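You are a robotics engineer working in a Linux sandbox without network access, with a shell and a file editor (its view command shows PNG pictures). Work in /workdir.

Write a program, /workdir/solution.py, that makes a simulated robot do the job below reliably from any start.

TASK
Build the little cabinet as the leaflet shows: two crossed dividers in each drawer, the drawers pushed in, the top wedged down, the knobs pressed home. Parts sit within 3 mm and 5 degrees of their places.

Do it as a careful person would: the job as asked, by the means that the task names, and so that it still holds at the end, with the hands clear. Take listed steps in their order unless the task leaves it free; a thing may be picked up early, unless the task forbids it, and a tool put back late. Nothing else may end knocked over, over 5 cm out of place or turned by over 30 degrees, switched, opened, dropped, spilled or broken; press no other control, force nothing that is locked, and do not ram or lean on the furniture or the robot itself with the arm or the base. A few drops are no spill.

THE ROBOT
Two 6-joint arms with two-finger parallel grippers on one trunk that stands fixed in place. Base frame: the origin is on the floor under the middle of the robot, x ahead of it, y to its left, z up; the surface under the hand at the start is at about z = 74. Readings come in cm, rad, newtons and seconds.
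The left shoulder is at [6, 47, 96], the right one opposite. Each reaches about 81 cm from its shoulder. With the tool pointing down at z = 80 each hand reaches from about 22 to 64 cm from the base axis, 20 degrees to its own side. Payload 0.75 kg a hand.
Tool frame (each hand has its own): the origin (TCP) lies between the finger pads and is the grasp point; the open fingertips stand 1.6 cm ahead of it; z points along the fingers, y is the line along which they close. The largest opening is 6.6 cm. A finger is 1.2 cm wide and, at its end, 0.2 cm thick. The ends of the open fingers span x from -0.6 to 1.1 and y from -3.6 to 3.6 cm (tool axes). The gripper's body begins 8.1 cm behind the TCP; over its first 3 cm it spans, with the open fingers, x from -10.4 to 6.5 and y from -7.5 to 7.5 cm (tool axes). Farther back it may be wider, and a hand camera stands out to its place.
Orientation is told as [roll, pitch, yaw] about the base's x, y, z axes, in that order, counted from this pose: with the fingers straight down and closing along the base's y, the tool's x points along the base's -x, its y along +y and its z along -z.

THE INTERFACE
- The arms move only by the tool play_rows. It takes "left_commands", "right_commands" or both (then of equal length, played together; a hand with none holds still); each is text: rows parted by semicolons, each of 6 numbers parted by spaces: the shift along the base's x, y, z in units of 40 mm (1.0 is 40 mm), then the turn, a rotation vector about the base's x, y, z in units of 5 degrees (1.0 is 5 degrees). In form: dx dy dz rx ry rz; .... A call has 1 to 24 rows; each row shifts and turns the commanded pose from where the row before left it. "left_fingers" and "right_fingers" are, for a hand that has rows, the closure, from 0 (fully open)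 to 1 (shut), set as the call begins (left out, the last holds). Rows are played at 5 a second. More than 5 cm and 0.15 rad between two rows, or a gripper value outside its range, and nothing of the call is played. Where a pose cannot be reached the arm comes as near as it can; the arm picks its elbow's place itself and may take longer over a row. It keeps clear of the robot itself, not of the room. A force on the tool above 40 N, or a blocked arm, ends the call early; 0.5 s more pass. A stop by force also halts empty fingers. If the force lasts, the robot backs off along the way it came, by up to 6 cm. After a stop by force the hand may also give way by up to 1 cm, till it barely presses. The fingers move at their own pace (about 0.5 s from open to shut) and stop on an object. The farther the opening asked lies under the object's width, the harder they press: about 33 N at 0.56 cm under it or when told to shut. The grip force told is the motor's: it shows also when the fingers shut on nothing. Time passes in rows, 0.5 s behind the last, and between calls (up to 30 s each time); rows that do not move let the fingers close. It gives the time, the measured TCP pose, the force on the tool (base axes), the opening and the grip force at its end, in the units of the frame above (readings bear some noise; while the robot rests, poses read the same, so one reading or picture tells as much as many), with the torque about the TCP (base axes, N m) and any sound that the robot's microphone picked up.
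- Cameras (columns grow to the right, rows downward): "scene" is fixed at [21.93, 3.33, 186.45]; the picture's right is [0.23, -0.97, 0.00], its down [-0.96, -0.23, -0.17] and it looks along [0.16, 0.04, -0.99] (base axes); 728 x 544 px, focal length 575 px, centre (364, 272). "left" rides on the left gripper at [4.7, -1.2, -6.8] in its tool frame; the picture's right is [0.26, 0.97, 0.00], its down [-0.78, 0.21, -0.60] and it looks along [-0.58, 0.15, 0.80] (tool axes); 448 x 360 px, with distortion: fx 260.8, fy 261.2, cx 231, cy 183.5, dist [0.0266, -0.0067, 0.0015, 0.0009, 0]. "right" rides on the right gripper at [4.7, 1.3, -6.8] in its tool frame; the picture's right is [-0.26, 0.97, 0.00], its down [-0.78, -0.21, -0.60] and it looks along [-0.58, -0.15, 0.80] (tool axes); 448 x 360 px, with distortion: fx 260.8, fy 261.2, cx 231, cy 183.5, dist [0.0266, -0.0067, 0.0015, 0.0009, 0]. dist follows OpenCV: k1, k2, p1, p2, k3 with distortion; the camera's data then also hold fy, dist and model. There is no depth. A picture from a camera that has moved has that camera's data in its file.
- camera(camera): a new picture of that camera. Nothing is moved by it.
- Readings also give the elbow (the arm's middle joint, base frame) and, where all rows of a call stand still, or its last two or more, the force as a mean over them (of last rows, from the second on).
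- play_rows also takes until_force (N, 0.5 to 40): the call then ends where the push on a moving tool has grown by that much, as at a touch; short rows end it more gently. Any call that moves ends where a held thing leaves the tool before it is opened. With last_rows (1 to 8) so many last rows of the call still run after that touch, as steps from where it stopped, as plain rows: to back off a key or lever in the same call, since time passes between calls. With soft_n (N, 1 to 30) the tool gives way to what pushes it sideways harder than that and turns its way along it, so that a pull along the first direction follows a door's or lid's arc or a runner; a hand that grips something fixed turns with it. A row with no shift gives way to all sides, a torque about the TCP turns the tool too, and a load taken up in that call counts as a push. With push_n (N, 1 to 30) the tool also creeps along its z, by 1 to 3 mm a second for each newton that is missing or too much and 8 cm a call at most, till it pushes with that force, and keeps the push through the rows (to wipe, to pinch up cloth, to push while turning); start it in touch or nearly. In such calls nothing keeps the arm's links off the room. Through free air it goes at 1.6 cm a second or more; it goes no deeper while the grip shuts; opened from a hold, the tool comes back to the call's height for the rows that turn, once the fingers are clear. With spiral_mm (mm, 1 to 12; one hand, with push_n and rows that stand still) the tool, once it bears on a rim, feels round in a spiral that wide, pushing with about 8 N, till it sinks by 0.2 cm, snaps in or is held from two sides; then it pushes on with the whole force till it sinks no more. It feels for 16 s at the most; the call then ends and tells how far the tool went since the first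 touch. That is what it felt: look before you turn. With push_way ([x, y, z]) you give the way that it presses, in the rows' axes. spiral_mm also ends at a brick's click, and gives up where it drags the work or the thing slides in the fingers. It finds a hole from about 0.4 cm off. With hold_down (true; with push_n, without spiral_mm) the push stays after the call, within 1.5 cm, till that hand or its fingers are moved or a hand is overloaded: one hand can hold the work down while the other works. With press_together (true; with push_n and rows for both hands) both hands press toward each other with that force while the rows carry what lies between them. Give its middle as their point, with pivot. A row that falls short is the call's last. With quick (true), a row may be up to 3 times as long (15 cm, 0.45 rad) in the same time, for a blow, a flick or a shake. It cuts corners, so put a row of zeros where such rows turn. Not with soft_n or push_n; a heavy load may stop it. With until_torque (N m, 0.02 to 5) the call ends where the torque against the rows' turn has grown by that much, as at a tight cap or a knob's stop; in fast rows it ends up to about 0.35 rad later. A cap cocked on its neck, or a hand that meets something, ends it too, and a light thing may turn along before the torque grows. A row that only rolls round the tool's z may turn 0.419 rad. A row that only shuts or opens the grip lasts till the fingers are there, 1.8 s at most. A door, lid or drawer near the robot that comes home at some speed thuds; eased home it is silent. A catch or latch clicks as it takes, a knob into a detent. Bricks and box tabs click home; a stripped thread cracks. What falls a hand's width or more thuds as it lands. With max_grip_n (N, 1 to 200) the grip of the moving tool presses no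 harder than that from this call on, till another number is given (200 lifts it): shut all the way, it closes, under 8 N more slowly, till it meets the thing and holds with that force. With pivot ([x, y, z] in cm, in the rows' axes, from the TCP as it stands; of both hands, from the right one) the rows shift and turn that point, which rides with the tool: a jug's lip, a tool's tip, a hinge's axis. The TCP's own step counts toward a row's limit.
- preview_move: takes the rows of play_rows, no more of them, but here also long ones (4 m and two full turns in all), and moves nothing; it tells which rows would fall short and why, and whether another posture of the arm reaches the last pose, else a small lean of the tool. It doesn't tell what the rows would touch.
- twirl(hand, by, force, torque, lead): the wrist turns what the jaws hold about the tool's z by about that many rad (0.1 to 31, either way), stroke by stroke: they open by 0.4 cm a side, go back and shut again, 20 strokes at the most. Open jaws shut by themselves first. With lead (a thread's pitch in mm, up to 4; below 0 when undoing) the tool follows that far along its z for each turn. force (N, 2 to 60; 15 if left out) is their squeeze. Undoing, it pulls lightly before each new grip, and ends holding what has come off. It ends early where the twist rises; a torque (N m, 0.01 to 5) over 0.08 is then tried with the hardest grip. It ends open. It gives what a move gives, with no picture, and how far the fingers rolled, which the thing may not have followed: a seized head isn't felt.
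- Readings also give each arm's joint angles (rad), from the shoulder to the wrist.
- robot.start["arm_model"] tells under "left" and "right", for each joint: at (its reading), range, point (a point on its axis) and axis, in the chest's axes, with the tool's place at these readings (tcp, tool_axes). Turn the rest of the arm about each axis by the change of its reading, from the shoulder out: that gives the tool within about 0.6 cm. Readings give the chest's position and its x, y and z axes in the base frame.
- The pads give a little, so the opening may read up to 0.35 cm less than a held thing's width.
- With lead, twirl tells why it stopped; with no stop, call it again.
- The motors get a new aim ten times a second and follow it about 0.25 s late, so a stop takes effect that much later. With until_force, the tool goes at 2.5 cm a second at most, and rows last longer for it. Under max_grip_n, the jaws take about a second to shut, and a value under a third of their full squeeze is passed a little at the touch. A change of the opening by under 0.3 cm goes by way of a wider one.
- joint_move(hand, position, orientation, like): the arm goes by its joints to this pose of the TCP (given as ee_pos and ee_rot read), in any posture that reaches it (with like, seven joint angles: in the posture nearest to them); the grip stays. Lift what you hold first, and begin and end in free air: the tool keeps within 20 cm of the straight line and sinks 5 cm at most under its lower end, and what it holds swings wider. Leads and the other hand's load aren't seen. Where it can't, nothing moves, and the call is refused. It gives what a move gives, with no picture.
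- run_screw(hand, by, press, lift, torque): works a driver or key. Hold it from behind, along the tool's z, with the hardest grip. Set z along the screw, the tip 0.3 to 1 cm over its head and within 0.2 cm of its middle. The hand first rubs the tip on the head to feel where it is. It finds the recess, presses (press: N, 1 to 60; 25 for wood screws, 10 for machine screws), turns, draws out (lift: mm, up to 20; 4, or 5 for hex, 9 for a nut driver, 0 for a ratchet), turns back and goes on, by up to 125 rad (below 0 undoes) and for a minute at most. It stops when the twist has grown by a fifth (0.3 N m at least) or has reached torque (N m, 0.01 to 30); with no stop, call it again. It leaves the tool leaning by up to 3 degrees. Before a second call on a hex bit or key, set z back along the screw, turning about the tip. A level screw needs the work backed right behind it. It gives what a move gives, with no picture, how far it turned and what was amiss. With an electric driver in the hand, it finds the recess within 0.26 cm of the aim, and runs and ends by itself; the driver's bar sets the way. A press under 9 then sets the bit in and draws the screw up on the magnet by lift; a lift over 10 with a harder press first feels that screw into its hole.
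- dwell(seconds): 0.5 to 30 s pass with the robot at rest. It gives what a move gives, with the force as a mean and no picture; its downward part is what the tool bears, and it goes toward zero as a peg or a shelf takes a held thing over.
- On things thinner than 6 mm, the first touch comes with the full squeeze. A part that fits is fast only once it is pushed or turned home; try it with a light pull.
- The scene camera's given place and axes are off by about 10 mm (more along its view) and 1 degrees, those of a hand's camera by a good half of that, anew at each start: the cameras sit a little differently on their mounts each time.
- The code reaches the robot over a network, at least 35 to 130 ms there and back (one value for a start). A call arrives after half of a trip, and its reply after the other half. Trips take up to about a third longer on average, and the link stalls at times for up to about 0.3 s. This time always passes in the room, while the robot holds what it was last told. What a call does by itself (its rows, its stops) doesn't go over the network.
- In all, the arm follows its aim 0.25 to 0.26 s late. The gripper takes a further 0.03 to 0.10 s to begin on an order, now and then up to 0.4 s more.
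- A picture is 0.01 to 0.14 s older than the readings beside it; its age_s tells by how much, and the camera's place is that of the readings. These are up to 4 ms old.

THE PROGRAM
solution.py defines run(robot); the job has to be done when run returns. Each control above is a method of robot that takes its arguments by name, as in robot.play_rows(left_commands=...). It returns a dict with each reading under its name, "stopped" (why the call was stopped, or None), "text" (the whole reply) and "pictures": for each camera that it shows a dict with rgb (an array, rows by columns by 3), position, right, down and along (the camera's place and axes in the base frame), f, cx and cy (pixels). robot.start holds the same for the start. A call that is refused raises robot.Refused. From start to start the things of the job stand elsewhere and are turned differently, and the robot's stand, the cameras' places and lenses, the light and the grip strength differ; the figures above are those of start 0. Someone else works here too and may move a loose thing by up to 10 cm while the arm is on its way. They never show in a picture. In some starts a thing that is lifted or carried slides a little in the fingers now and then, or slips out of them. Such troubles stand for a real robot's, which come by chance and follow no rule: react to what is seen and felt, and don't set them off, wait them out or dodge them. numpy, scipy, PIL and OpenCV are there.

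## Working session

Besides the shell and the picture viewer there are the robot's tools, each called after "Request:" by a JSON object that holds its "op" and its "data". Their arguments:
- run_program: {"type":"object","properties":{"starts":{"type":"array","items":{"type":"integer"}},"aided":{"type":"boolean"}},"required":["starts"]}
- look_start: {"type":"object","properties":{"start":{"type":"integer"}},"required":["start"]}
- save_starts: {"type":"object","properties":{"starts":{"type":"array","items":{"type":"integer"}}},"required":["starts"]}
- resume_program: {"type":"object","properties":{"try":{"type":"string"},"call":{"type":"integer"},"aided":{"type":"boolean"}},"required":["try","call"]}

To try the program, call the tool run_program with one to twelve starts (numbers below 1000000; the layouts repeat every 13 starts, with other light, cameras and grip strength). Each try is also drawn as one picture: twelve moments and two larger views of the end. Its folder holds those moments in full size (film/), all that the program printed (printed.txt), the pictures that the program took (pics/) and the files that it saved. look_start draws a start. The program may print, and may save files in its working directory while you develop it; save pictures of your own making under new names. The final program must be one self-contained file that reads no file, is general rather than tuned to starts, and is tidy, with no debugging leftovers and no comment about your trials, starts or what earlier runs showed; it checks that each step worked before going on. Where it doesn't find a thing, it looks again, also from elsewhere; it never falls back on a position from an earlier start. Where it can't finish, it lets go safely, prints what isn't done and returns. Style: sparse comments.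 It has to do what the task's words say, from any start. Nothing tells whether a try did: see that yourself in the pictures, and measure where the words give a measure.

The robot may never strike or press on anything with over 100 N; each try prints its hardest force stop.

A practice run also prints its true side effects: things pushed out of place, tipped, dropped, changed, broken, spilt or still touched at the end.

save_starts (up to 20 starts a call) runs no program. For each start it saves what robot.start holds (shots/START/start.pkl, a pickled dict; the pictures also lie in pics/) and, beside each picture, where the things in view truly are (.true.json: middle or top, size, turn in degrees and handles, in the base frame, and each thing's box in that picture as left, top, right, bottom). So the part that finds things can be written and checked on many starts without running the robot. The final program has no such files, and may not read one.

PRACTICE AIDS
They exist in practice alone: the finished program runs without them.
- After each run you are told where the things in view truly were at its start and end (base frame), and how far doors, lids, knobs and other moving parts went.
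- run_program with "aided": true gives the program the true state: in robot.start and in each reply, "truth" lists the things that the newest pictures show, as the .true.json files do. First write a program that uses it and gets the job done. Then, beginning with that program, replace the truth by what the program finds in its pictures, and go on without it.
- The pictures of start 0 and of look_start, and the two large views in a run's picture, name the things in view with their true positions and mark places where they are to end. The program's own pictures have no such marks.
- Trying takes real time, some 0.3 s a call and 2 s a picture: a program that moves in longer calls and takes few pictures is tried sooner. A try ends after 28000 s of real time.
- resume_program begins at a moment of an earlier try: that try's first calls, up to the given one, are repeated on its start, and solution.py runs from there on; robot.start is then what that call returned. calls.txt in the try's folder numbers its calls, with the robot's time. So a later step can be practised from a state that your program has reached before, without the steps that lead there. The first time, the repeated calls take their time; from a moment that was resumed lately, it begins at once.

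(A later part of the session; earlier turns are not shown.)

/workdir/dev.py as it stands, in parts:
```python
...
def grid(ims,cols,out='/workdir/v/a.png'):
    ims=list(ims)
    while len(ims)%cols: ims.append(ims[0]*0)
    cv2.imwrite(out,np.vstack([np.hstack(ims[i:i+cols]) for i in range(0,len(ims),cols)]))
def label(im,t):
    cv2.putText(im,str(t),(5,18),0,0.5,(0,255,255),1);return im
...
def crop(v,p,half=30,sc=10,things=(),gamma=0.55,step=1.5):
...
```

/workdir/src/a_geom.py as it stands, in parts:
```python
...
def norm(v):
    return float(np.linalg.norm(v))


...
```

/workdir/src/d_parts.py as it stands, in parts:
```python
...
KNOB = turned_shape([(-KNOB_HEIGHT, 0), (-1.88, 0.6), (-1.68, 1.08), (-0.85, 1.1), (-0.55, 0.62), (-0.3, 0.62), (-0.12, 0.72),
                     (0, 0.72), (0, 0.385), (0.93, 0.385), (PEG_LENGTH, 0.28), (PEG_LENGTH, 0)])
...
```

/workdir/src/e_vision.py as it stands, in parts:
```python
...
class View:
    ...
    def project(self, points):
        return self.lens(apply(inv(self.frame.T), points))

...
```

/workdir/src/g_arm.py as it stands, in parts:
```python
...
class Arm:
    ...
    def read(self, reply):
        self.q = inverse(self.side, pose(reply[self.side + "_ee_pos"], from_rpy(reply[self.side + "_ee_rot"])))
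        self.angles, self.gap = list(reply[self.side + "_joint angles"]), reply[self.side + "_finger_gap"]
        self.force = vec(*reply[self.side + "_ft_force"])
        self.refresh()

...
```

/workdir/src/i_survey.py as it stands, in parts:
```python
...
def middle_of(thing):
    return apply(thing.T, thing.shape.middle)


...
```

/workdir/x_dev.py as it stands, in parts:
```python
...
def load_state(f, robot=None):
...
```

```bash
cd /workdir; cat dev.py; cat t41.py; cat show.py; tail -32 runs/042_start31/log.txt | cut -c1-170
```

```text
import pickle,json,glob,sys,os,time
import numpy as np
np.set_printoptions(precision=3,suppress=True,linewidth=170)
for _f in sorted(glob.glob('/workdir/src/*.py')):
    exec(compile(open(_f).read(),_f,'exec'))
def loadpic(f):
    f=f.replace('.png','')
    p=json.load(open(f+'.json'));p['rgb']=cv2.imread(f+'.png')[:,:,::-1].copy();return p
def start(s): return pickle.load(open(f'/workdir/shots/{s}/start.pkl','rb'))
def truth(s):
    seen={}
    for c in ['scene','left','right']:
        for t in json.load(open(f'/workdir/shots/{s}/pics/000_{c}.true.json'))['things']: seen[(t['name'],tuple(t['centre']))]=t
    return [seen[k] for k in sorted(seen)]
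def draw(v,shown,things=None,sc=1.4,step=4,col=(255,0,0)):
    im=cv2.resize(np.ascontiguousarray(v.rgb[:,:,::-1]),None,fx=sc,fy=sc,interpolation=cv2.INTER_CUBIC)
    o=Outline(v,shown,shown if things is None else things,(),step)
    for p in (o.pixels+0.5)*sc-0.5: cv2.circle(im,(int(p[0]*16),int(p[1]*16)),10,col,-1,cv2.LINE_AA,4)
    return im[::-1,::-1].copy() if v.size[0]<500 else im
def grid(ims,cols,out='/workdir/v/a.png'):
    ims=list(ims)
    while len(ims)%cols: ims.append(ims[0]*0)
    cv2.imwrite(out,np.vstack([np.hstack(ims[i:i+cols]) for i in range(0,len(ims),cols)]))
def label(im,t):
    cv2.putText(im,str(t),(5,18),0,0.5,(0,255,255),1);return im
def true_world(s):
    W=[];tr=truth(s)
    for t in tr:
        x,y,z=t['centre'];a=(t['yaw']+90)*DEG;n=t['name']
        if n=='cabinet foot': W.append(Frame(flat(x,y,76.2,a),None,FOOT,'foot'))
        if n=='cabinet top': W.append(Frame(flat(x,y,74,a),None,TOP,'top'))
        if n=='drawer box': W.append(Frame(flat(x,y,74,a),None,DRAWER,'drawer'))
        if n=='cabinet back':
            R=Frame(flat(x,y+6.2,74),None,PANEL_RACK,'rack');W.append(R)
            W+=[Frame(pose((0,6,2.2)),R,SIDES[1],'sideL'),Frame(pose((0,-1,2.2)),R,SIDES[-1],'sideR'),Frame(pose((0,-6.0,0.55),rot(EX*0.037)@rot(EZ*-math.pi/2)),R,BACK,'back')]
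    x,y,z=[t for t in tr if t['name']=='long divider'][0]['centre']
    R=Frame(flat(x+11.22,y,74),None,DIVIDER_RACK,'drack');W.append(R)
    W+=[Frame(pose((-11.22+4.5*i,0,0.6)),R,(LONG_DIVIDER,SHORT_DIVIDER)[i%2],'div') for i in range(6)]
    return W
def scatter(x,y,title='',w=300,h=220,c=None,yl=None,line=False):
    im=np.full((h,w,3),255,np.uint8);x=np.array(x,float);y=np.array(y,float)
    x0,x1=x.min(),x.max()+1e-9;y0,y1=yl or (y.min(),y.max()+1e-9)
    P=np.c_[10+(x-x0)/(x1-x0)*(w-20),h-20-(y-y0)/(y1-y0)*(h-40)].astype(int)
    col=np.zeros((len(x),3)) if c is None else cv2.applyColorMap((255*(np.array(c,float)-np.min(c))/(np.ptp(np.array(c,float))+1e-9)).astype(np.uint8)[:,None],cv2.COLORMAP_JET)[:,0]
    for p,k in zip(P,col): cv2.circle(im,tuple(map(int,p)),2,tuple(map(int,k)),-1)
    if line: cv2.polylines(im,[P.astype(np.int32)],False,(0,0,0))
    cv2.putText(im,f'{title} y[{y0:.3g},{y1:.3g}]',(3,12),0,0.4,(0,0,200),1);cv2.putText(im,f'x[{x0:.3g},{x1:.3g}]',(3,h-4),0,0.4,(0,0,200),1)
    cv2.rectangle(im,(0,0),(w-1,h-1),(150,150,150));return im
exec(open('/workdir/x_dev.py').read())
def crop(v,p,half=30,sc=10,things=(),gamma=0.55,step=1.5):
    c=np.round(v.project(np.array(p,float))).astype(int)
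    M=np.array([[sc,0,(half-c[0]+0.5)*sc-0.5],[0,sc,(half-c[1]+0.5)*sc-0.5]],float)
    im=cv2.warpAffine(np.ascontiguousarray(v.rgb[:,:,::-1]),M,(int(2*half*sc),)*2,flags=cv2.INTER_CUBIC)
    im=(255*(im/255.)**gamma).astype(np.uint8)
    if things:
        o=Outline(v,things,things,(),step)
        for q in o.pixels@M[:,:2].T+M[:,2]: cv2.circle(im,(int(q[0]*16),int(q[1]*16)),16,(255,0,0),-1,cv2.LINE_AA,4)
    return im[::-1,::-1].copy()
exec(open('/workdir/dev.py').read())
m=load_state(sys.argv[1])
print([(t.name,t.place[:2].round(1),round(yaw_of(t.T)/DEG)) for t in m.things+m.spots if t.parent is None])
for w in [t for t in m.things+m.spots if t.parent is None and t.shape is WEDGE]:
    print(w.name,w.place,round(yaw_of(w.T)/DEG))
    kind=KINDS[w.shape];grips=kind.grips+kind.table_grips
    tools=w.T@kind.likes@np.array([g.T for g in grips])[:,None]
    for arm in m.arms:
        qs,s=arm.reach(tools,backed(tools,STAND_OFF),pose(LIFT*EZ)@tools);R=[]
        for g,k in zip(*np.nonzero(np.isfinite(s))):
            c=m.clearance(arm,qs[g,k,:2],grips[g].opening,alone=True).min()
            R.append((-c,g,k))
        print(arm.side,len(R))
        for c,g,k in sorted(R)[:8]:
            worst=min(m.obstacles(),key=lambda t:least_gap(*arm.cloud(qs[g,k,:2],grips[g].opening),[t],False).min())
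            print('  ',arm.side,g,k,apply(grips[g].T,FINGER_TIP).round(1),grips[g].T[:3,2].round(2),grips[g].T[:3,0].round(1),'strain %.1f clear %.2f'%(s[g,k],-c),worst.name,qs[g,k,0].round(2))
print(JOINT_LOW,JOINT_HIGH)
import sys,cv2,numpy as np,glob
d=sys.argv[1];cols=int(sys.argv[2]);ims=[]
for n in sys.argv[3:]:
    fs=sorted(glob.glob(f'{d}/o{int(n):03d}*.jpg')) if n.isdigit() else sorted(glob.glob(f'{d}/{n}'))
    for f in fs: ims.append(cv2.resize(cv2.imread(f),(627,504)))
while len(ims)%cols: ims.append(ims[0]*0)
cv2.imwrite('/workdir/v/a.png',np.vstack([np.hstack(ims[i:i+cols]) for i in range(0,len(ims),cols)]))
 2022 c996   look 355L 0.0s 
 2022 c996  HANDY wedge [29.68 10.37 74.42] [-0.1  0.  -1. ]
 2022 c996  HANDY done False
 2022 c996  SHOVE wedge [29.68 10.37 74.42]
 2044 c1000 RECOVER False no grip brings the wedge to its place [0.0, 0.0]
 2051 c1003  look 356S 0.2s drawer 0.33(0.0)
 2060 c1006  look 357L 0.2s 
 2060 c1006  look 358L 0.4s drawer 0.97(1.1) knob 0.64(1.0)
 2063 c1008  look 359L 0.2s 
 2063 c1008  look 360L 0.3s drawer 0.81(1.4) long_div 0.79(1.3) knob 0.90(1.2)
 2065 c1010  look 361L 0.1s 
 2065 c1010  look 362L 0.3s drawer 0.98(0.5)
 2070 c1012  look 363L 0.1s drawer 0.94(0.4)
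 2070 c1012  look 364L 0.2s 
 2074 c1014  look 365L 0.0s 
 2074 c1014  look 366L 0.0s 
 2074 c1014 HANDY wedge [29.14 13.52 74.42] [-0.1 -0.  -1. ]
 2074 c1014 HANDY done False
 2074 c1014 SHOVE wedge [29.14 13.52 74.42]
 2103 c1020 RECOVER True no grip brings the wedge to its place [0.0, 0.0]
Traceback (most recent call last):
  File "solution.py", line 3028, in step
    r = f(*a) if name == 'begin' else self.attempt(f, *a); print(name, '%.0f' % (self.t - t), end='; '); self.checkpoint(name); return True
                                      ~~~~~~~~~~~~^^^^^^^
  File "solution.py", line 2480, in attempt
    self.recover(count % 2 == 0)
    ~~~~~~~~~~~~^^^^^^^^^^^^^^^^
  File "solution.py", line 3020, in recover
    if self.nrec > self.maxrec: raise RuntimeError('too many')
                                ^^^^^^^^^^^^^^^^^^^^^^^^^^^^^^
RuntimeError: too many
```

```bash
cd /workdir; grep -v ' look ' runs/042_start31/log.txt | grep -v ' lag ' | cut -c1-170 | awk '/===== check/{p=1} p' | head -40; python t41.py runs/042_start31/cp_0028_begin.pkl | cut -c1-200 | head -40; ls runs/042_start31/pics | head -5; ls runs/042_start31/film
```

```text
 1845 c919  ===== check
 1868 c931  HANDY wedge [63.18 -4.32 74.64] [-0. -0.  1.]
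 1868 c931  GRASP wedge right cost 10.56 lean 36 short 0.0 tip [-1.5   0.    0.54] z [ 0.59  0.   -0.81] x [-0.81  0.   -0.59]
 1880 c937    closed gap 1.1 grip 22.7 off mm [ 1.81 -0.    1.57]
 1881 c939     in hand SLID mm [-3.23  0.01 -1.85] deg [ 0.05 -8.02 -0.13] gap 1.1 wedge 
 1897 c944     in hand SLID mm [-3.19  0.01 -1.88] deg [ 0.11 -7.98 -0.29] gap 1.1 wedge 
 1905 c950  HANDY done True
 1905 c950  GRASP wedge right cost 1.78 lean 27 short 1.2 tip [-1.5   0.    0.47] z [ 0.45  0.   -0.89] x [ 0.89 -0.    0.45]
 1919 c957    closed gap 1.1 grip 22.9 off mm [-0.05  0.    0.42]
 1921 c959     in hand mm [-0.78 -0.17  0.68] deg [ 0.01 -0.57  0.57] gap 1.1 wedge 
   !! 960 stopped in row 16 (right hand): the held thing left the tool; the commanded pose is now the measured one []
 1926 c960  RECOVER False a move failed: stopped in row 16 (right hand): the held thing left the tool; the commanded pose is now the measured one [6.59, 0.0]
 1959 c976  HANDY wedge [31.45  0.62 74.42] [-0.1 -0.  -1. ]
 1959 c976  HANDY done False
 1959 c976  SHOVE wedge [31.45  0.62 74.42]
 1991 c982  RECOVER True no grip brings the wedge to its place [0.02, 0.0]
 2022 c996  HANDY wedge [29.68 10.37 74.42] [-0.1  0.  -1. ]
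 2022 c996  HANDY done False
 2022 c996  SHOVE wedge [29.68 10.37 74.42]
 2044 c1000 RECOVER False no grip brings the wedge to its place [0.0, 0.0]
 2074 c1014 HANDY wedge [29.14 13.52 74.42] [-0.1 -0.  -1. ]
 2074 c1014 HANDY done False
 2074 c1014 SHOVE wedge [29.14 13.52 74.42]
 2103 c1020 RECOVER True no grip brings the wedge to its place [0.0, 0.0]
Traceback (most recent call last):
  File "solution.py", line 3028, in step
    r = f(*a) if name == 'begin' else self.attempt(f, *a); print(name, '%.0f' % (self.t - t), end='; '); self.checkpoint(name); return True
                                      ~~~~~~~~~~~~^^^^^^^
  File "solution.py", line 2480, in attempt
    self.recover(count % 2 == 0)
    ~~~~~~~~~~~~^^^^^^^^^^^^^^^^
  File "solution.py", line 3020, in recover
    if self.nrec > self.maxrec: raise RuntimeError('too many')
                                ^^^^^^^^^^^^^^^^^^^^^^^^^^^^^^
RuntimeError: too many

[('drawer', array([56.9, 28.7]), -1), ('drawer', array([45.1, 27.8]), 1), ('drawer', array([33.5, 29.2]), 2), ('top', array([ 32.7, -14.5]), -1), ('foot', array([40.7,  9.4]), 117), ('panel rack', arr
wedge [62.75 -4.25 74.  ] 0
left 0
right 20
   right 0 5 [-1.5  0.   0.6] [ 0.71  0.   -0.71] [-0.7  0.  -0.7] strain 0.7 clear -1.48 right side [ 0.7   1.1   0.97 -0.56  0.41  0.72]
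   right 44 5 [-1.5  0.   0.6] [ 0.71  0.   -0.71] [-0.7  0.  -0.7] strain 0.7 clear -1.48 right side [ 0.7   1.1   0.97 -0.56  0.41  0.72]
   right 1 5 [-1.5  0.   0.6] [ 0.71  0.   -0.71] [ 0.7 -0.   0.7] strain 0.7 clear -1.70 right side [ 0.7   1.09  1.01 -0.63  0.38 -2.36]
   right 45 5 [-1.5  0.   0.6] [ 0.71  0.   -0.71] [ 0.7 -0.   0.7] strain 0.7 clear -1.70 right side [ 0.7   1.09  1.01 -0.63  0.38 -2.36]
   right 23 5 [0.  0.  0.6] [ 0.71  0.   -0.71] [ 0.7 -0.   0.7] strain 1.0 clear -1.92 right side [ 0.69  1.15  0.88 -0.52  0.44 -2.48]
   right 89 5 [0.  0.  0.6] [ 0.71  0.   -0.71] [ 0.7 -0.   0.7] strain 1.0 clear -1.92 right side [ 0.69  1.15  0.88 -0.52  0.44 -2.48]
   right 22 5 [0.  0.  0.6] [ 0.71  0.   -0.71] [-0.7  0.  -0.7] strain 1.1 clear -2.14 right side [ 0.69  1.16  0.83 -0.47  0.47  0.61]
   right 88 5 [0.  0.  0.6] [ 0.71  0.   -0.71] [-0.7  0.  -0.7] strain 1.1 clear -2.14 right side [ 0.69  1.16  0.83 -0.47  0.47  0.61]
wedge [58.75  6.25 74.  ] 135
left 179
   left 43 2 [0.  0.  0.6] [-0.71  0.   -0.71] [ 0.7  0.  -0.7] strain 0.4 clear 0.25 wedge [-0.53  1.03  1.11 -0.97  0.52  1.42]
   left 65 2 [-1.5  0.   0.6] [-0.71  0.   -0.71] [ 0.7  0.  -0.7] strain 0.5 clear 0.25 wedge [-0.55  1.07  1.02 -0.91  0.54  1.33]
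   left 109 2 [0.  0.  0.6] [-0.71  0.   -0.71] [ 0.7  0.  -0.7] strain 0.4 clear 0.25 wedge [-0.53  1.03  1.11 -0.97  0.52  1.42]
   left 21 3 [-1.5  0.   0.6] [-0.71  0.   -0.71] [ 0.7  0.  -0.7] strain 0.5 clear 0.25 wedge [-0.58  1.02  1.13 -0.91  0.36  1.2 ]
   left 43 1 [0.  0.  0.6] [-0.71  0.   -0.71] [ 0.7  0.  -0.7] strain 0.6 clear 0.25 wedge [-0.5   1.1   0.96 -0.91  0.72  1.47]
   left 43 3 [0.  0.  0.6] [-0.71  0.   -0.71] [ 0.7  0.  -0.7] strain 0.4 clear 0.25 foot [-0.57  0.98  1.22 -1.01  0.34  1.32]
   left 65 1 [-1.5  0.   0.6] [-0.71  0.   -0.71] [ 0.7  0.  -0.7] strain 0.9 clear 0.25 wedge [-0.52  1.14  0.87 -0.87  0.73  1.41]
   left 65 3 [-1.5  0.   0.6] [-0.71  0.   -0.71] [ 0.7  0.  -0.7] strain 0.5 clear 0.25 wedge [-0.58  1.02  1.13 -0.91  0.36  1.2 ]
right 0
[-1.9  -1.6   0.52 -2.9   0.16 -3.  ] [1.9  1.17 2.9  2.9  2.1  3.  ]
000_left.json
000_left.png
000_right.json
000_right.png
000_scene.json
00_0s.png
01_133s.png
02_325s.png
03_706s.png
04_952s.png
05_1179s.png
06_1324s.png
07_1371s.png
08_1591s.png
09_1762s.png
10_1847s.png
11_2110s.png
```

```bash
cd /workdir; awk '/===== knob2/{p=1} p' runs/042_start31/log.txt | cut -c1-170 | head -32
```

```text
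 1654 c860  ===== knob2
 1654 c861   look 260S 0.1s 
 1659 c863   look 261R 0.0s 
 1668 c866   look 262L 0.0s 
 1668 c866   look 263L 0.0s 
 1668 c866  GRASP knob right cost 2.21 lean 35 short 0.0 tip [-0.9   0.08 -0.3 ] z [ 0.82  0.15 -0.55] x [ 0.57 -0.21  0.79]
 1674 c868   look 264R 0.2s knob 0.39(0.0)
 1674 c868   look 265R 0.4s knob 0.43(0.0)
 1674 c868   look 266R 0.4s right_si 0.41(0.0) knob 0.44(0.0)
 1674 c868   look 267R 0.4s right_si 0.40(0.0) knob 0.46(0.0)
 1674 c868  RECOVER False the knob is not where it was [6.59, 3.76]
 1690 c872   look 268S 0.4s knob 0.71(3.1)
 1695 c874   look 269R 0.1s 
 1695 c874   look 270R 0.0s 
 1695 c874  GRASP knob right cost 2.23 lean 35 short 0.0 tip [-0.9   0.08 -0.3 ] z [ 0.82  0.15 -0.55] x [ 0.57 -0.21  0.79]
 1707 c877   look 271R 0.1s knob 0.48(0.0)
 1707 c877   look 272R 0.4s knob 0.48(0.0)
 1707 c877   look 273R 0.4s knob 0.48(0.0)
 1707 c877   look 274R 0.5s knob 0.48(0.0)
 1707 c877  RECOVER True the knob is not where it was [6.59, 3.77]
 1714 c879   look 275S 0.4s knob 0.71(3.6)
 1718 c881   look 276R 0.1s 
 1718 c881   look 277R 0.0s 
 1718 c881  GRASP knob right cost 2.23 lean 35 short 0.0 tip [-0.9   0.08 -0.3 ] z [ 0.82  0.15 -0.55] x [ 0.57 -0.21  0.79]
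 1731 c884   look 278R 0.1s knob 0.47(0.0)
 1731 c884   look 279R 0.4s knob 0.46(0.0)
 1731 c884   look 280R 0.5s knob 0.46(0.0)
 1731 c884   look 281R 0.4s knob 0.46(0.0)
 1731 c884  RECOVER False the knob is not where it was [6.59, 3.77]
 1737 c886   look 282S 0.4s knob 0.72(3.4)
 1742 c888   look 283R 0.1s 
 1742 c888   look 284R 0.1s 
```

```bash
cd /workdir; cat > t52.py <<'E'
exec(open('/workdir/dev.py').read())
ims=[]
for a in sys.argv[1:]:
    m=load_state(a); v=m.views[0]
    ks=[t for t in m.things+m.spots if t.shape is KNOB and (t.parent is None or t.parent.shape is None)]
    k=min(ks,key=lambda k:norm(v.project(middle_of(k))-v.centre))
    h=int(3*v.focal[0]/norm(middle_of(k)-v.frame.place))+4
    ims+= [cv2.resize(crop(v,middle_of(k),h,8,th),(360,360)) for th in ((),[k])]
    label(ims[-1],a[-22:])
grid(ims,4)
E
python t52.py runs/042_start31/k{261,264,267,269,271,278}.pkl
```

```text
(no output)
```

View /workdir/v/a.png

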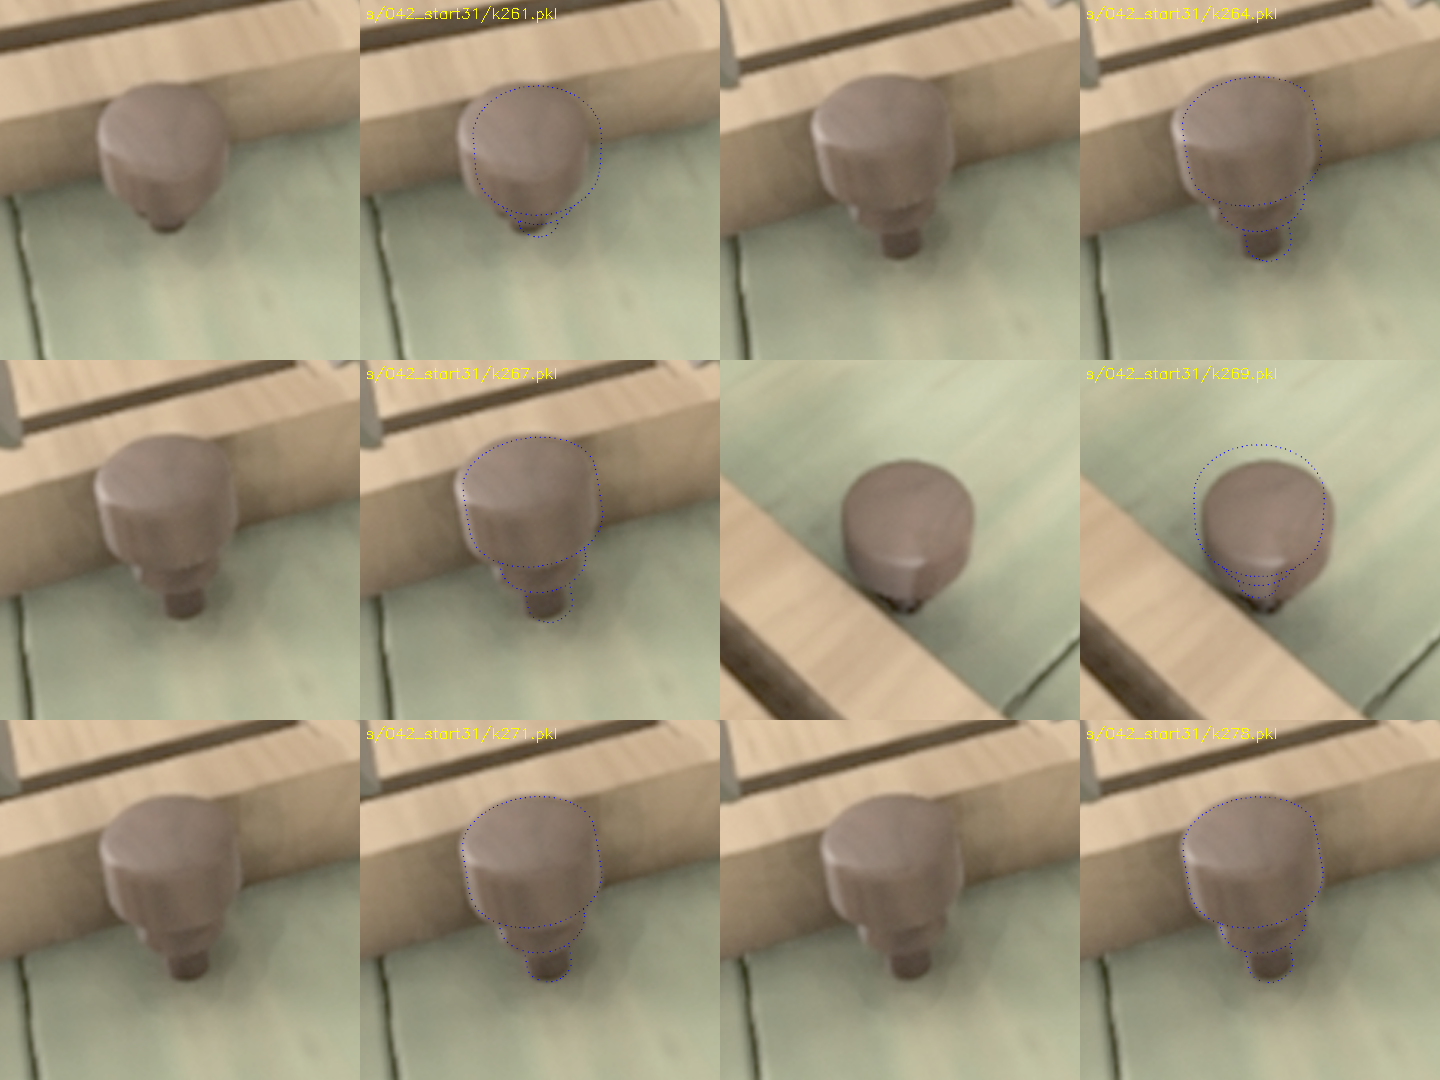

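```bash
cd /workdir; cat src/c_shape.py; for s in 33 41; do echo == $s; grep -E '=====|S 0\.|GRASP (knob|wedge)' runs/042_start$s/log.txt | cut -c1-60 | awk '{printf "%s | ", $0} END{print ""}' | sed 's/  */ /g' | cut -c1-2600; done
```

```text
def box_corners(xs, ys, zs):
    return np.array(list(itertools.product(xs, ys, zs)), float)


class Shape:
    """A rigid part: the edges that a camera can see, and the convex pieces that it fills."""

    def __init__(self, solids=(), cuts=(), lines=(), pieces=(), bevel=0.0):
        self.edges, self.pieces, self.bevel = list(lines), [np.array(p, float) for p in pieces], bevel
        if len(solids):
            self._carve(np.array(solids, float).reshape(-1, 3, 2), np.array(cuts, float).reshape(-1, 3, 2))
        self.ends = np.array([e[:2] for e in self.edges], float).reshape(-1, 2, 3)
        self.normals = np.array([e[2:4] for e in self.edges], float).reshape(-1, 2, 3)
        self.convex = np.array([e[4] for e in self.edges], bool)
        self.ends -= bevel * (self.normals.sum(1) * self.convex[:, None])[:, None]
        self.smooth = np.array([len(e) > 5 for e in self.edges], bool)
        faces = [np.unique(np.round(ConvexHull(p).equations, 5), axis=0) for p in self.pieces]
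        most = max(len(f) for f in faces)
        self.faces = np.array([np.resize(f, (most, 4)) for f in faces])
        self.corners = np.concatenate(self.pieces)
        self.low, self.high = self.corners.min(0), self.corners.max(0)
        self.middle, self.radius = (self.low + self.high) / 2, norm(self.high - self.low) / 2
        self._skins = {}

    def _carve(self, solids, cuts):
        solids, cuts = np.sort(solids, 2), np.sort(cuts, 2)
        planes = [np.unique(np.round(np.concatenate([solids, cuts])[:, a], 6)) for a in range(3)]
        mid = np.stack(np.meshgrid(*[(p[1:] + p[:-1]) / 2 for p in planes], indexing="ij"), -1)
        full = np.zeros(mid.shape[:3], bool)
        for boxes, state in ((solids, True), (cuts, False)):
            for box in boxes:
                full[np.all((mid > box[:, 0]) & (mid < box[:, 1]), -1)] = state
        for a, b, c in ((0, 1, 2), (1, 2, 0), (2, 0, 1)):
            grid = np.pad(full.transpose(a, b, c), ((0, 0), (1, 1), (1, 1)))
            for j, k in itertools.product(range(len(planes[b])), range(len(planes[c]))):
                around = [tuple(cells.ravel()) for cells in grid[:, j:j + 2, k:k + 2]]
                first = 0
                for cells, run in itertools.groupby(around):
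                    last = first + len(list(run))
                    if sum(cells) in (1, 3):
                        convex = sum(cells) == 1
                        odd = cells.index(convex)
                        ends = np.zeros((2, 3))
                        ends[:, a], ends[:, b], ends[:, c] = planes[a][[first, last]], planes[b][j], planes[c][k]
                        out = 1 if convex else -1
                        self.edges.append((*ends, np.eye(3)[b] * out * (1 - 2 * (odd // 2)),
                                           np.eye(3)[c] * out * (1 - 2 * (odd % 2)), convex))
                    first = last
        left = full.copy()
        while left.any():
            low = np.argwhere(left)[0]
            high = low + 1
            for a in range(3):
                while high[a] < full.shape[a]:
                    high[a] += 1
                    if not full[tuple(map(slice, low, high))].all():
                        high[a] -= 1
                        break
            left[tuple(map(slice, low, high))] = False
            self.pieces.append(box_corners(*[(planes[a][low[a]], planes[a][high[a]]) for a in range(3)]))

    def samples(self, eye, step):
        """Points and directions along the edges that face the eye, about `step` rad apart as seen from it."""
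        facing = np.einsum("eij,ej->ei", self.normals, eye - self.ends[:, 0]) > 0
        shown = np.where(self.convex, facing.any(1), facing.all(1)) & ~(self.smooth & facing.all(1))
        a, b = self.ends[shown, 0], self.ends[shown, 1]
        ra, rb = np.linalg.norm(a - eye, axis=1), np.linalg.norm(b - eye, axis=1)
        angle = np.arccos(np.clip(np.sum((a - eye) * (b - eye), 1) / (ra * rb), -1, 1))
        total = np.floor(np.cumsum(angle / step) + 0.5).astype(int)
        count = np.diff(total, prepend=0)
        which = np.repeat(np.arange(len(a)), count)
        share = (np.arange(len(which)) - (total - count)[which] + 0.5) / count[which]
        share = share * ra[which] / (share * ra[which] + (1 - share) * rb[which])
        way = (b - a)[which]
        return a[which] + way * share[:, None], way / np.linalg.norm(way, axis=1, keepdims=True)

    def hides(self, eye, points, margin=-0.006):
        """Which points lie behind or within the shape, grown by the margin."""
        ray = points - eye
        length = np.linalg.norm(ray, axis=1)
        ahead = np.clip(ray @ (self.middle - eye) / length, 0, length)
        near = np.linalg.norm(eye + ray * (ahead / length)[:, None] - self.middle, axis=1) < self.radius + 1
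        hidden = np.zeros(len(points), bool)
        if near.any():
            outside = (self.faces[..., :3] @ eye + self.faces[..., 3] + self.bevel - margin)[..., None]
            rate = self.faces[..., :3] @ ray[near].T
            cross = -outside / np.where(np.abs(rate) < 1e-9, 1e-9, rate)
            enter = np.where(rate <= -1e-9, cross, -np.inf).max(1)
            leave = np.where(rate > -1e-9, cross, np.inf).min(1)
            hidden[near] = np.any((enter < leave) & (leave > 0) & (enter < 1 - 0.04 / length[near]), 0)
        return hidden

    def distance(self, points):
        """A lower bound of each point's distance; negative within."""
        return (self.faces[..., :3] @ points.T + self.faces[..., 3:]).max(1).min(0)

    def skin(self, step):
        """Points spread over the surface."""
        if step not in self._skins:
            points = []
            for piece in self.pieces:
                for a, b, c in piece[ConvexHull(piece).simplices]:
                    n = max(1, math.ceil(1.5 * max(norm(a - b), norm(b - c), norm(a - c)) / step))
                    i, j = np.nonzero(np.add.outer(np.arange(n + 1), np.arange(n + 1)) <= n)
                    points.append((np.outer(i, a) + np.outer(j, b) + np.outer(n - i - j, c)) / n)
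            points = np.concatenate([self.corners] + points)
            points = points[self.distance(points) > -0.01]
            cells = np.unique(np.round(points / step), axis=0, return_index=True)[1]
            self._skins[step] = np.concatenate([self.corners[ConvexHull(self.corners).vertices], points[cells]])
        return self._skins[step]


def convex_shape(points):
    points = np.array(points, float)
    hull = ConvexHull(points)
    lines = [(*points[np.delete(corners, k)], hull.equations[face, :3], hull.equations[other, :3], True)
             for face, corners in enumerate(hull.simplices) for k, other in enumerate(hull.neighbors[face])
             if other > face and hull.equations[face, :3] @ hull.equations[other, :3] < 0.9999]
    return Shape(lines=lines, pieces=[points])


def turned_shape(profile, count=20):
    """A body turned about x, seen by its outline, from the (x, radius) corners of its profile as x rises."""
    turns = np.arange(count + 1) * 2 * math.pi / count
    rims, facets = ([vec(0, math.cos(t), math.sin(t)) for t in turns + lag] for lag in (0, math.pi / count))
    steps = np.diff(profile, axis=0)
    slopes = steps / np.linalg.norm(steps, axis=1, keepdims=True)

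    def at(i, k):
        return EX * profile[i][0] + rims[k] * profile[i][1]

    def normal(i, k):
        return facets[k % count] * slopes[i][0] - EX * slopes[i][1]
    lines, pieces = [], []
    for i in range(1, len(profile) - 1):
        if slopes[i - 1][0] * slopes[i][1] < slopes[i - 1][1] * slopes[i][0]:
            lines += [(at(i, k), at(i, k + 1), normal(i - 1, k), normal(i, k), True, True) for k in range(count)]
    for i in np.nonzero(steps[:, 0] > 0)[0]:
        lines += [(at(i, k), at(i + 1, k), normal(i, k - 1), normal(i, k), True, True) for k in range(count)]
        pieces.append([at(j, k) for j in (i, i + 1) for k in range(count)])
    return Shape(lines=lines, pieces=pieces)
== 33
 0 c0 ===== begin | 5 c3 look 1S 0.1s drawer 0.91(7.3) drawer 0.79(8.1) | 66 c28 look 12S 0.2s | 66 c28 ===== foot | 66 c29 look 13S 0.2s | 121 c50 ===== sideL | 121 c51 look 18S 0.2s | 160 c79 ===== sideR | 160 c80 look 27S 0.2s | 189 c105 ===== back | 189 c106 look 36S 0.2s | 245 c142 ===== div0l | 245 c143 look 45S 0.1s | 295 c188 ===== div0s | 295 c189 look 57S 0.1s | 325 c216 ===== div1l | 325 c217 look 66S 0.1s | 364 c250 ===== div1s | 364 c251 look 76S 0.1s | 401 c283 ===== div2l | 401 c284 look 86S 0.2s | 449 c321 ===== div2s | 449 c322 look 98S 0.2s long_div 0.74(0.6) | 519 c369 ===== drawer0 | 519 c370 look 111S 0.1s | 569 c406 ===== drawer1 | 569 c407 look 122S 0.2s | 628 c450 ===== drawer2 | 628 c451 look 134S 0.1s | 670 c482 ===== top | 670 c483 look 143S 0.1s | 720 c515 ===== wedge1 | 720 c516 look 152S 0.1s drawer 0.58(0.4) foot 0.71(0.5) | 725 c518 GRASP wedge right cost 3.39 lean 27 short 0.0 ti | 787 c536 GRASP wedge left cost 1.60 lean 18 short 0.0 tip | 848 c578 ===== wedge-1 | 848 c579 look 169S 0.1s drawer 0.39(0.3) wedge 0.69(0.5) | 868 c587 GRASP wedge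 right cost 2.07 lean 0 short 0.0 tip | 912 c615 ===== knob0 | 912 c616 look 184S 0.1s | 912 c616 GRASP knob right cost 2.43 lean 35 short 0.0 tip | 1037 c687 ===== knob1 | 1037 c688 look 196S 0.1s | 1056 c693 look 197S 0.1s | 1094 c707 look 201S 0.1s | 1097 c709 GRASP knob right cost 2.26 lean 13 short 0.0 tip | 1116 c725 ===== knob2 | 1116 c726 look 206S 0.1s | 1141 c740 ===== check | 1141 c741 look 207S 0.1s | 
== 41
 0 c0 ===== begin | 4 c3 look 1S 0.2s drawer 0.91(6.7) drawer 0.90(7.6) | 72 c29 look 12S 0.2s | 72 c29 ===== foot | 72 c30 look 13S 0.2s | 105 c32 GRASP wedge left cost 2.92 lean 36 short 0.0 tip | 158 c68 ===== sideL | 158 c69 look 24S 0.2s | 197 c101 ===== sideR | 197 c102 look 34S 0.2s | 245 c130 ===== back | 245 c131 look 43S 0.2s | 372 c201 look 62S 0.2s | 387 c209 look 69S 0.2s back 0.91(4.5) | 404 c218 look 77S 0.2s | 431 c244 ===== div0l | 431 c245 look 84S 0.2s | 476 c279 ===== div0s | 476 c280 look 94S 0.1s | 512 c308 ===== div1l | 512 c309 look 103S 0.1s | 569 c355 ===== div1s | 569 c356 look 116S 0.2s | 608 c383 ===== div2l | 608 c384 look 125S 0.2s | 639 c407 ===== div2s | 639 c408 look 133S 0.2s long_div 0.63(0.5) | 670 c431 ===== drawer0 | 670 c432 look 141S 0.2s | 742 c478 ===== drawer1 | 742 c479 look 152S 0.2s | 798 c519 ===== drawer2 | 798 c520 look 163S 0.2s | 842 c555 ===== top | 842 c556 look 172S 0.1s | 887 c587 ===== wedge1 | 887 c588 look 181S 0.1s | 896 c591 GRASP wedge left cost 2.43 lean 0 short 1.2 tip | 963 c636 ===== wedge-1 | 963 c637 look 196S 0.1s | 970 c640 GRASP wedge right cost 2.27 lean 18 short 0.0 ti | 1004 c658 GRASP wedge right cost 1.70 lean 27 short 0.0 ti | 1047 c688 ===== knob0 | 1047 c689 look 211S 0.2s | 1054 c693 GRASP knob right cost 2.75 lean 35 short 0.0 tip | 1188 c781 ===== knob1 | 1188 c782 look 229S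 0.1s drawer 0.80(0.6) drawer 0.95(0.8 | 1192 c784 GRASP knob right cost 2.10 lean 45 short 0.0 tip | 1221 c796 look 234S 0.1s | 1338 c876 ===== knob2 | 1338 c877 look 246S 0.1s | 1358 c882 look 247S 0.1s | 1438 c907 look 257S 0.1s | 1470 c916 look 261S 0.1s | 1511 c938 look 270S 0.1s | 1539 c947 look 273S 0.1s | 1650 c993 look 292S 0.1s | 1682 c1002 look 296S 0.1s | 1724 c1024 look 305S 0.1s | 1757 c1033 look 309S 0.1s | 1799 c1055 look 318S 0.1s | 1832 c1064 look 322S 0.1s | 1873 c1086 look 331S 0.1s | 1906 c1095 look 335S 0.1s | 1947 c1117 look 344S 0.1s | 1975 c1126 look 347S 0.1s | 1990 c1131 GRASP knob right cost 2.83 lean 23 short 0.0 tip | 2004 c1134 ===== check | 2004 c1135 look 355S 0.2s | 
```

```bash
cd /workdir; cat > t53.py <<'E'
exec(open('/workdir/dev.py').read())
d=sys.argv[1];x0,x1,y0,y1=map(float,sys.argv[2:6]);ims=[]
for n in sys.argv[6:]:
    m=load_state(f'{d}/k{int(n):03d}.pkl'); v=m.views[0]
    X,Y=np.meshgrid(np.arange(x1,x0,-0.13),np.arange(y1,y0,-0.13),indexing='ij')
    p=v.project(np.dstack([X,Y,X*0+75.3]).reshape(-1,3)).reshape(*X.shape,2).astype(np.float32)
    im=cv2.remap(np.ascontiguousarray(v.rgb[:,:,::-1]),p[...,0],p[...,1],cv2.INTER_CUBIC)
    ims.append(label((255*(im/255.)**0.7).astype(np.uint8),n))
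grid(ims,4)
E
python t53.py runs/042_start33 20 76 -54 -8 12 18 36 45 143 152 169 196; cp v/a.png v/b.png; python t53.py runs/042_start41 20 76 -54 -8 12 34 43 84 196 211 229 246
```

```text
(no output)
```

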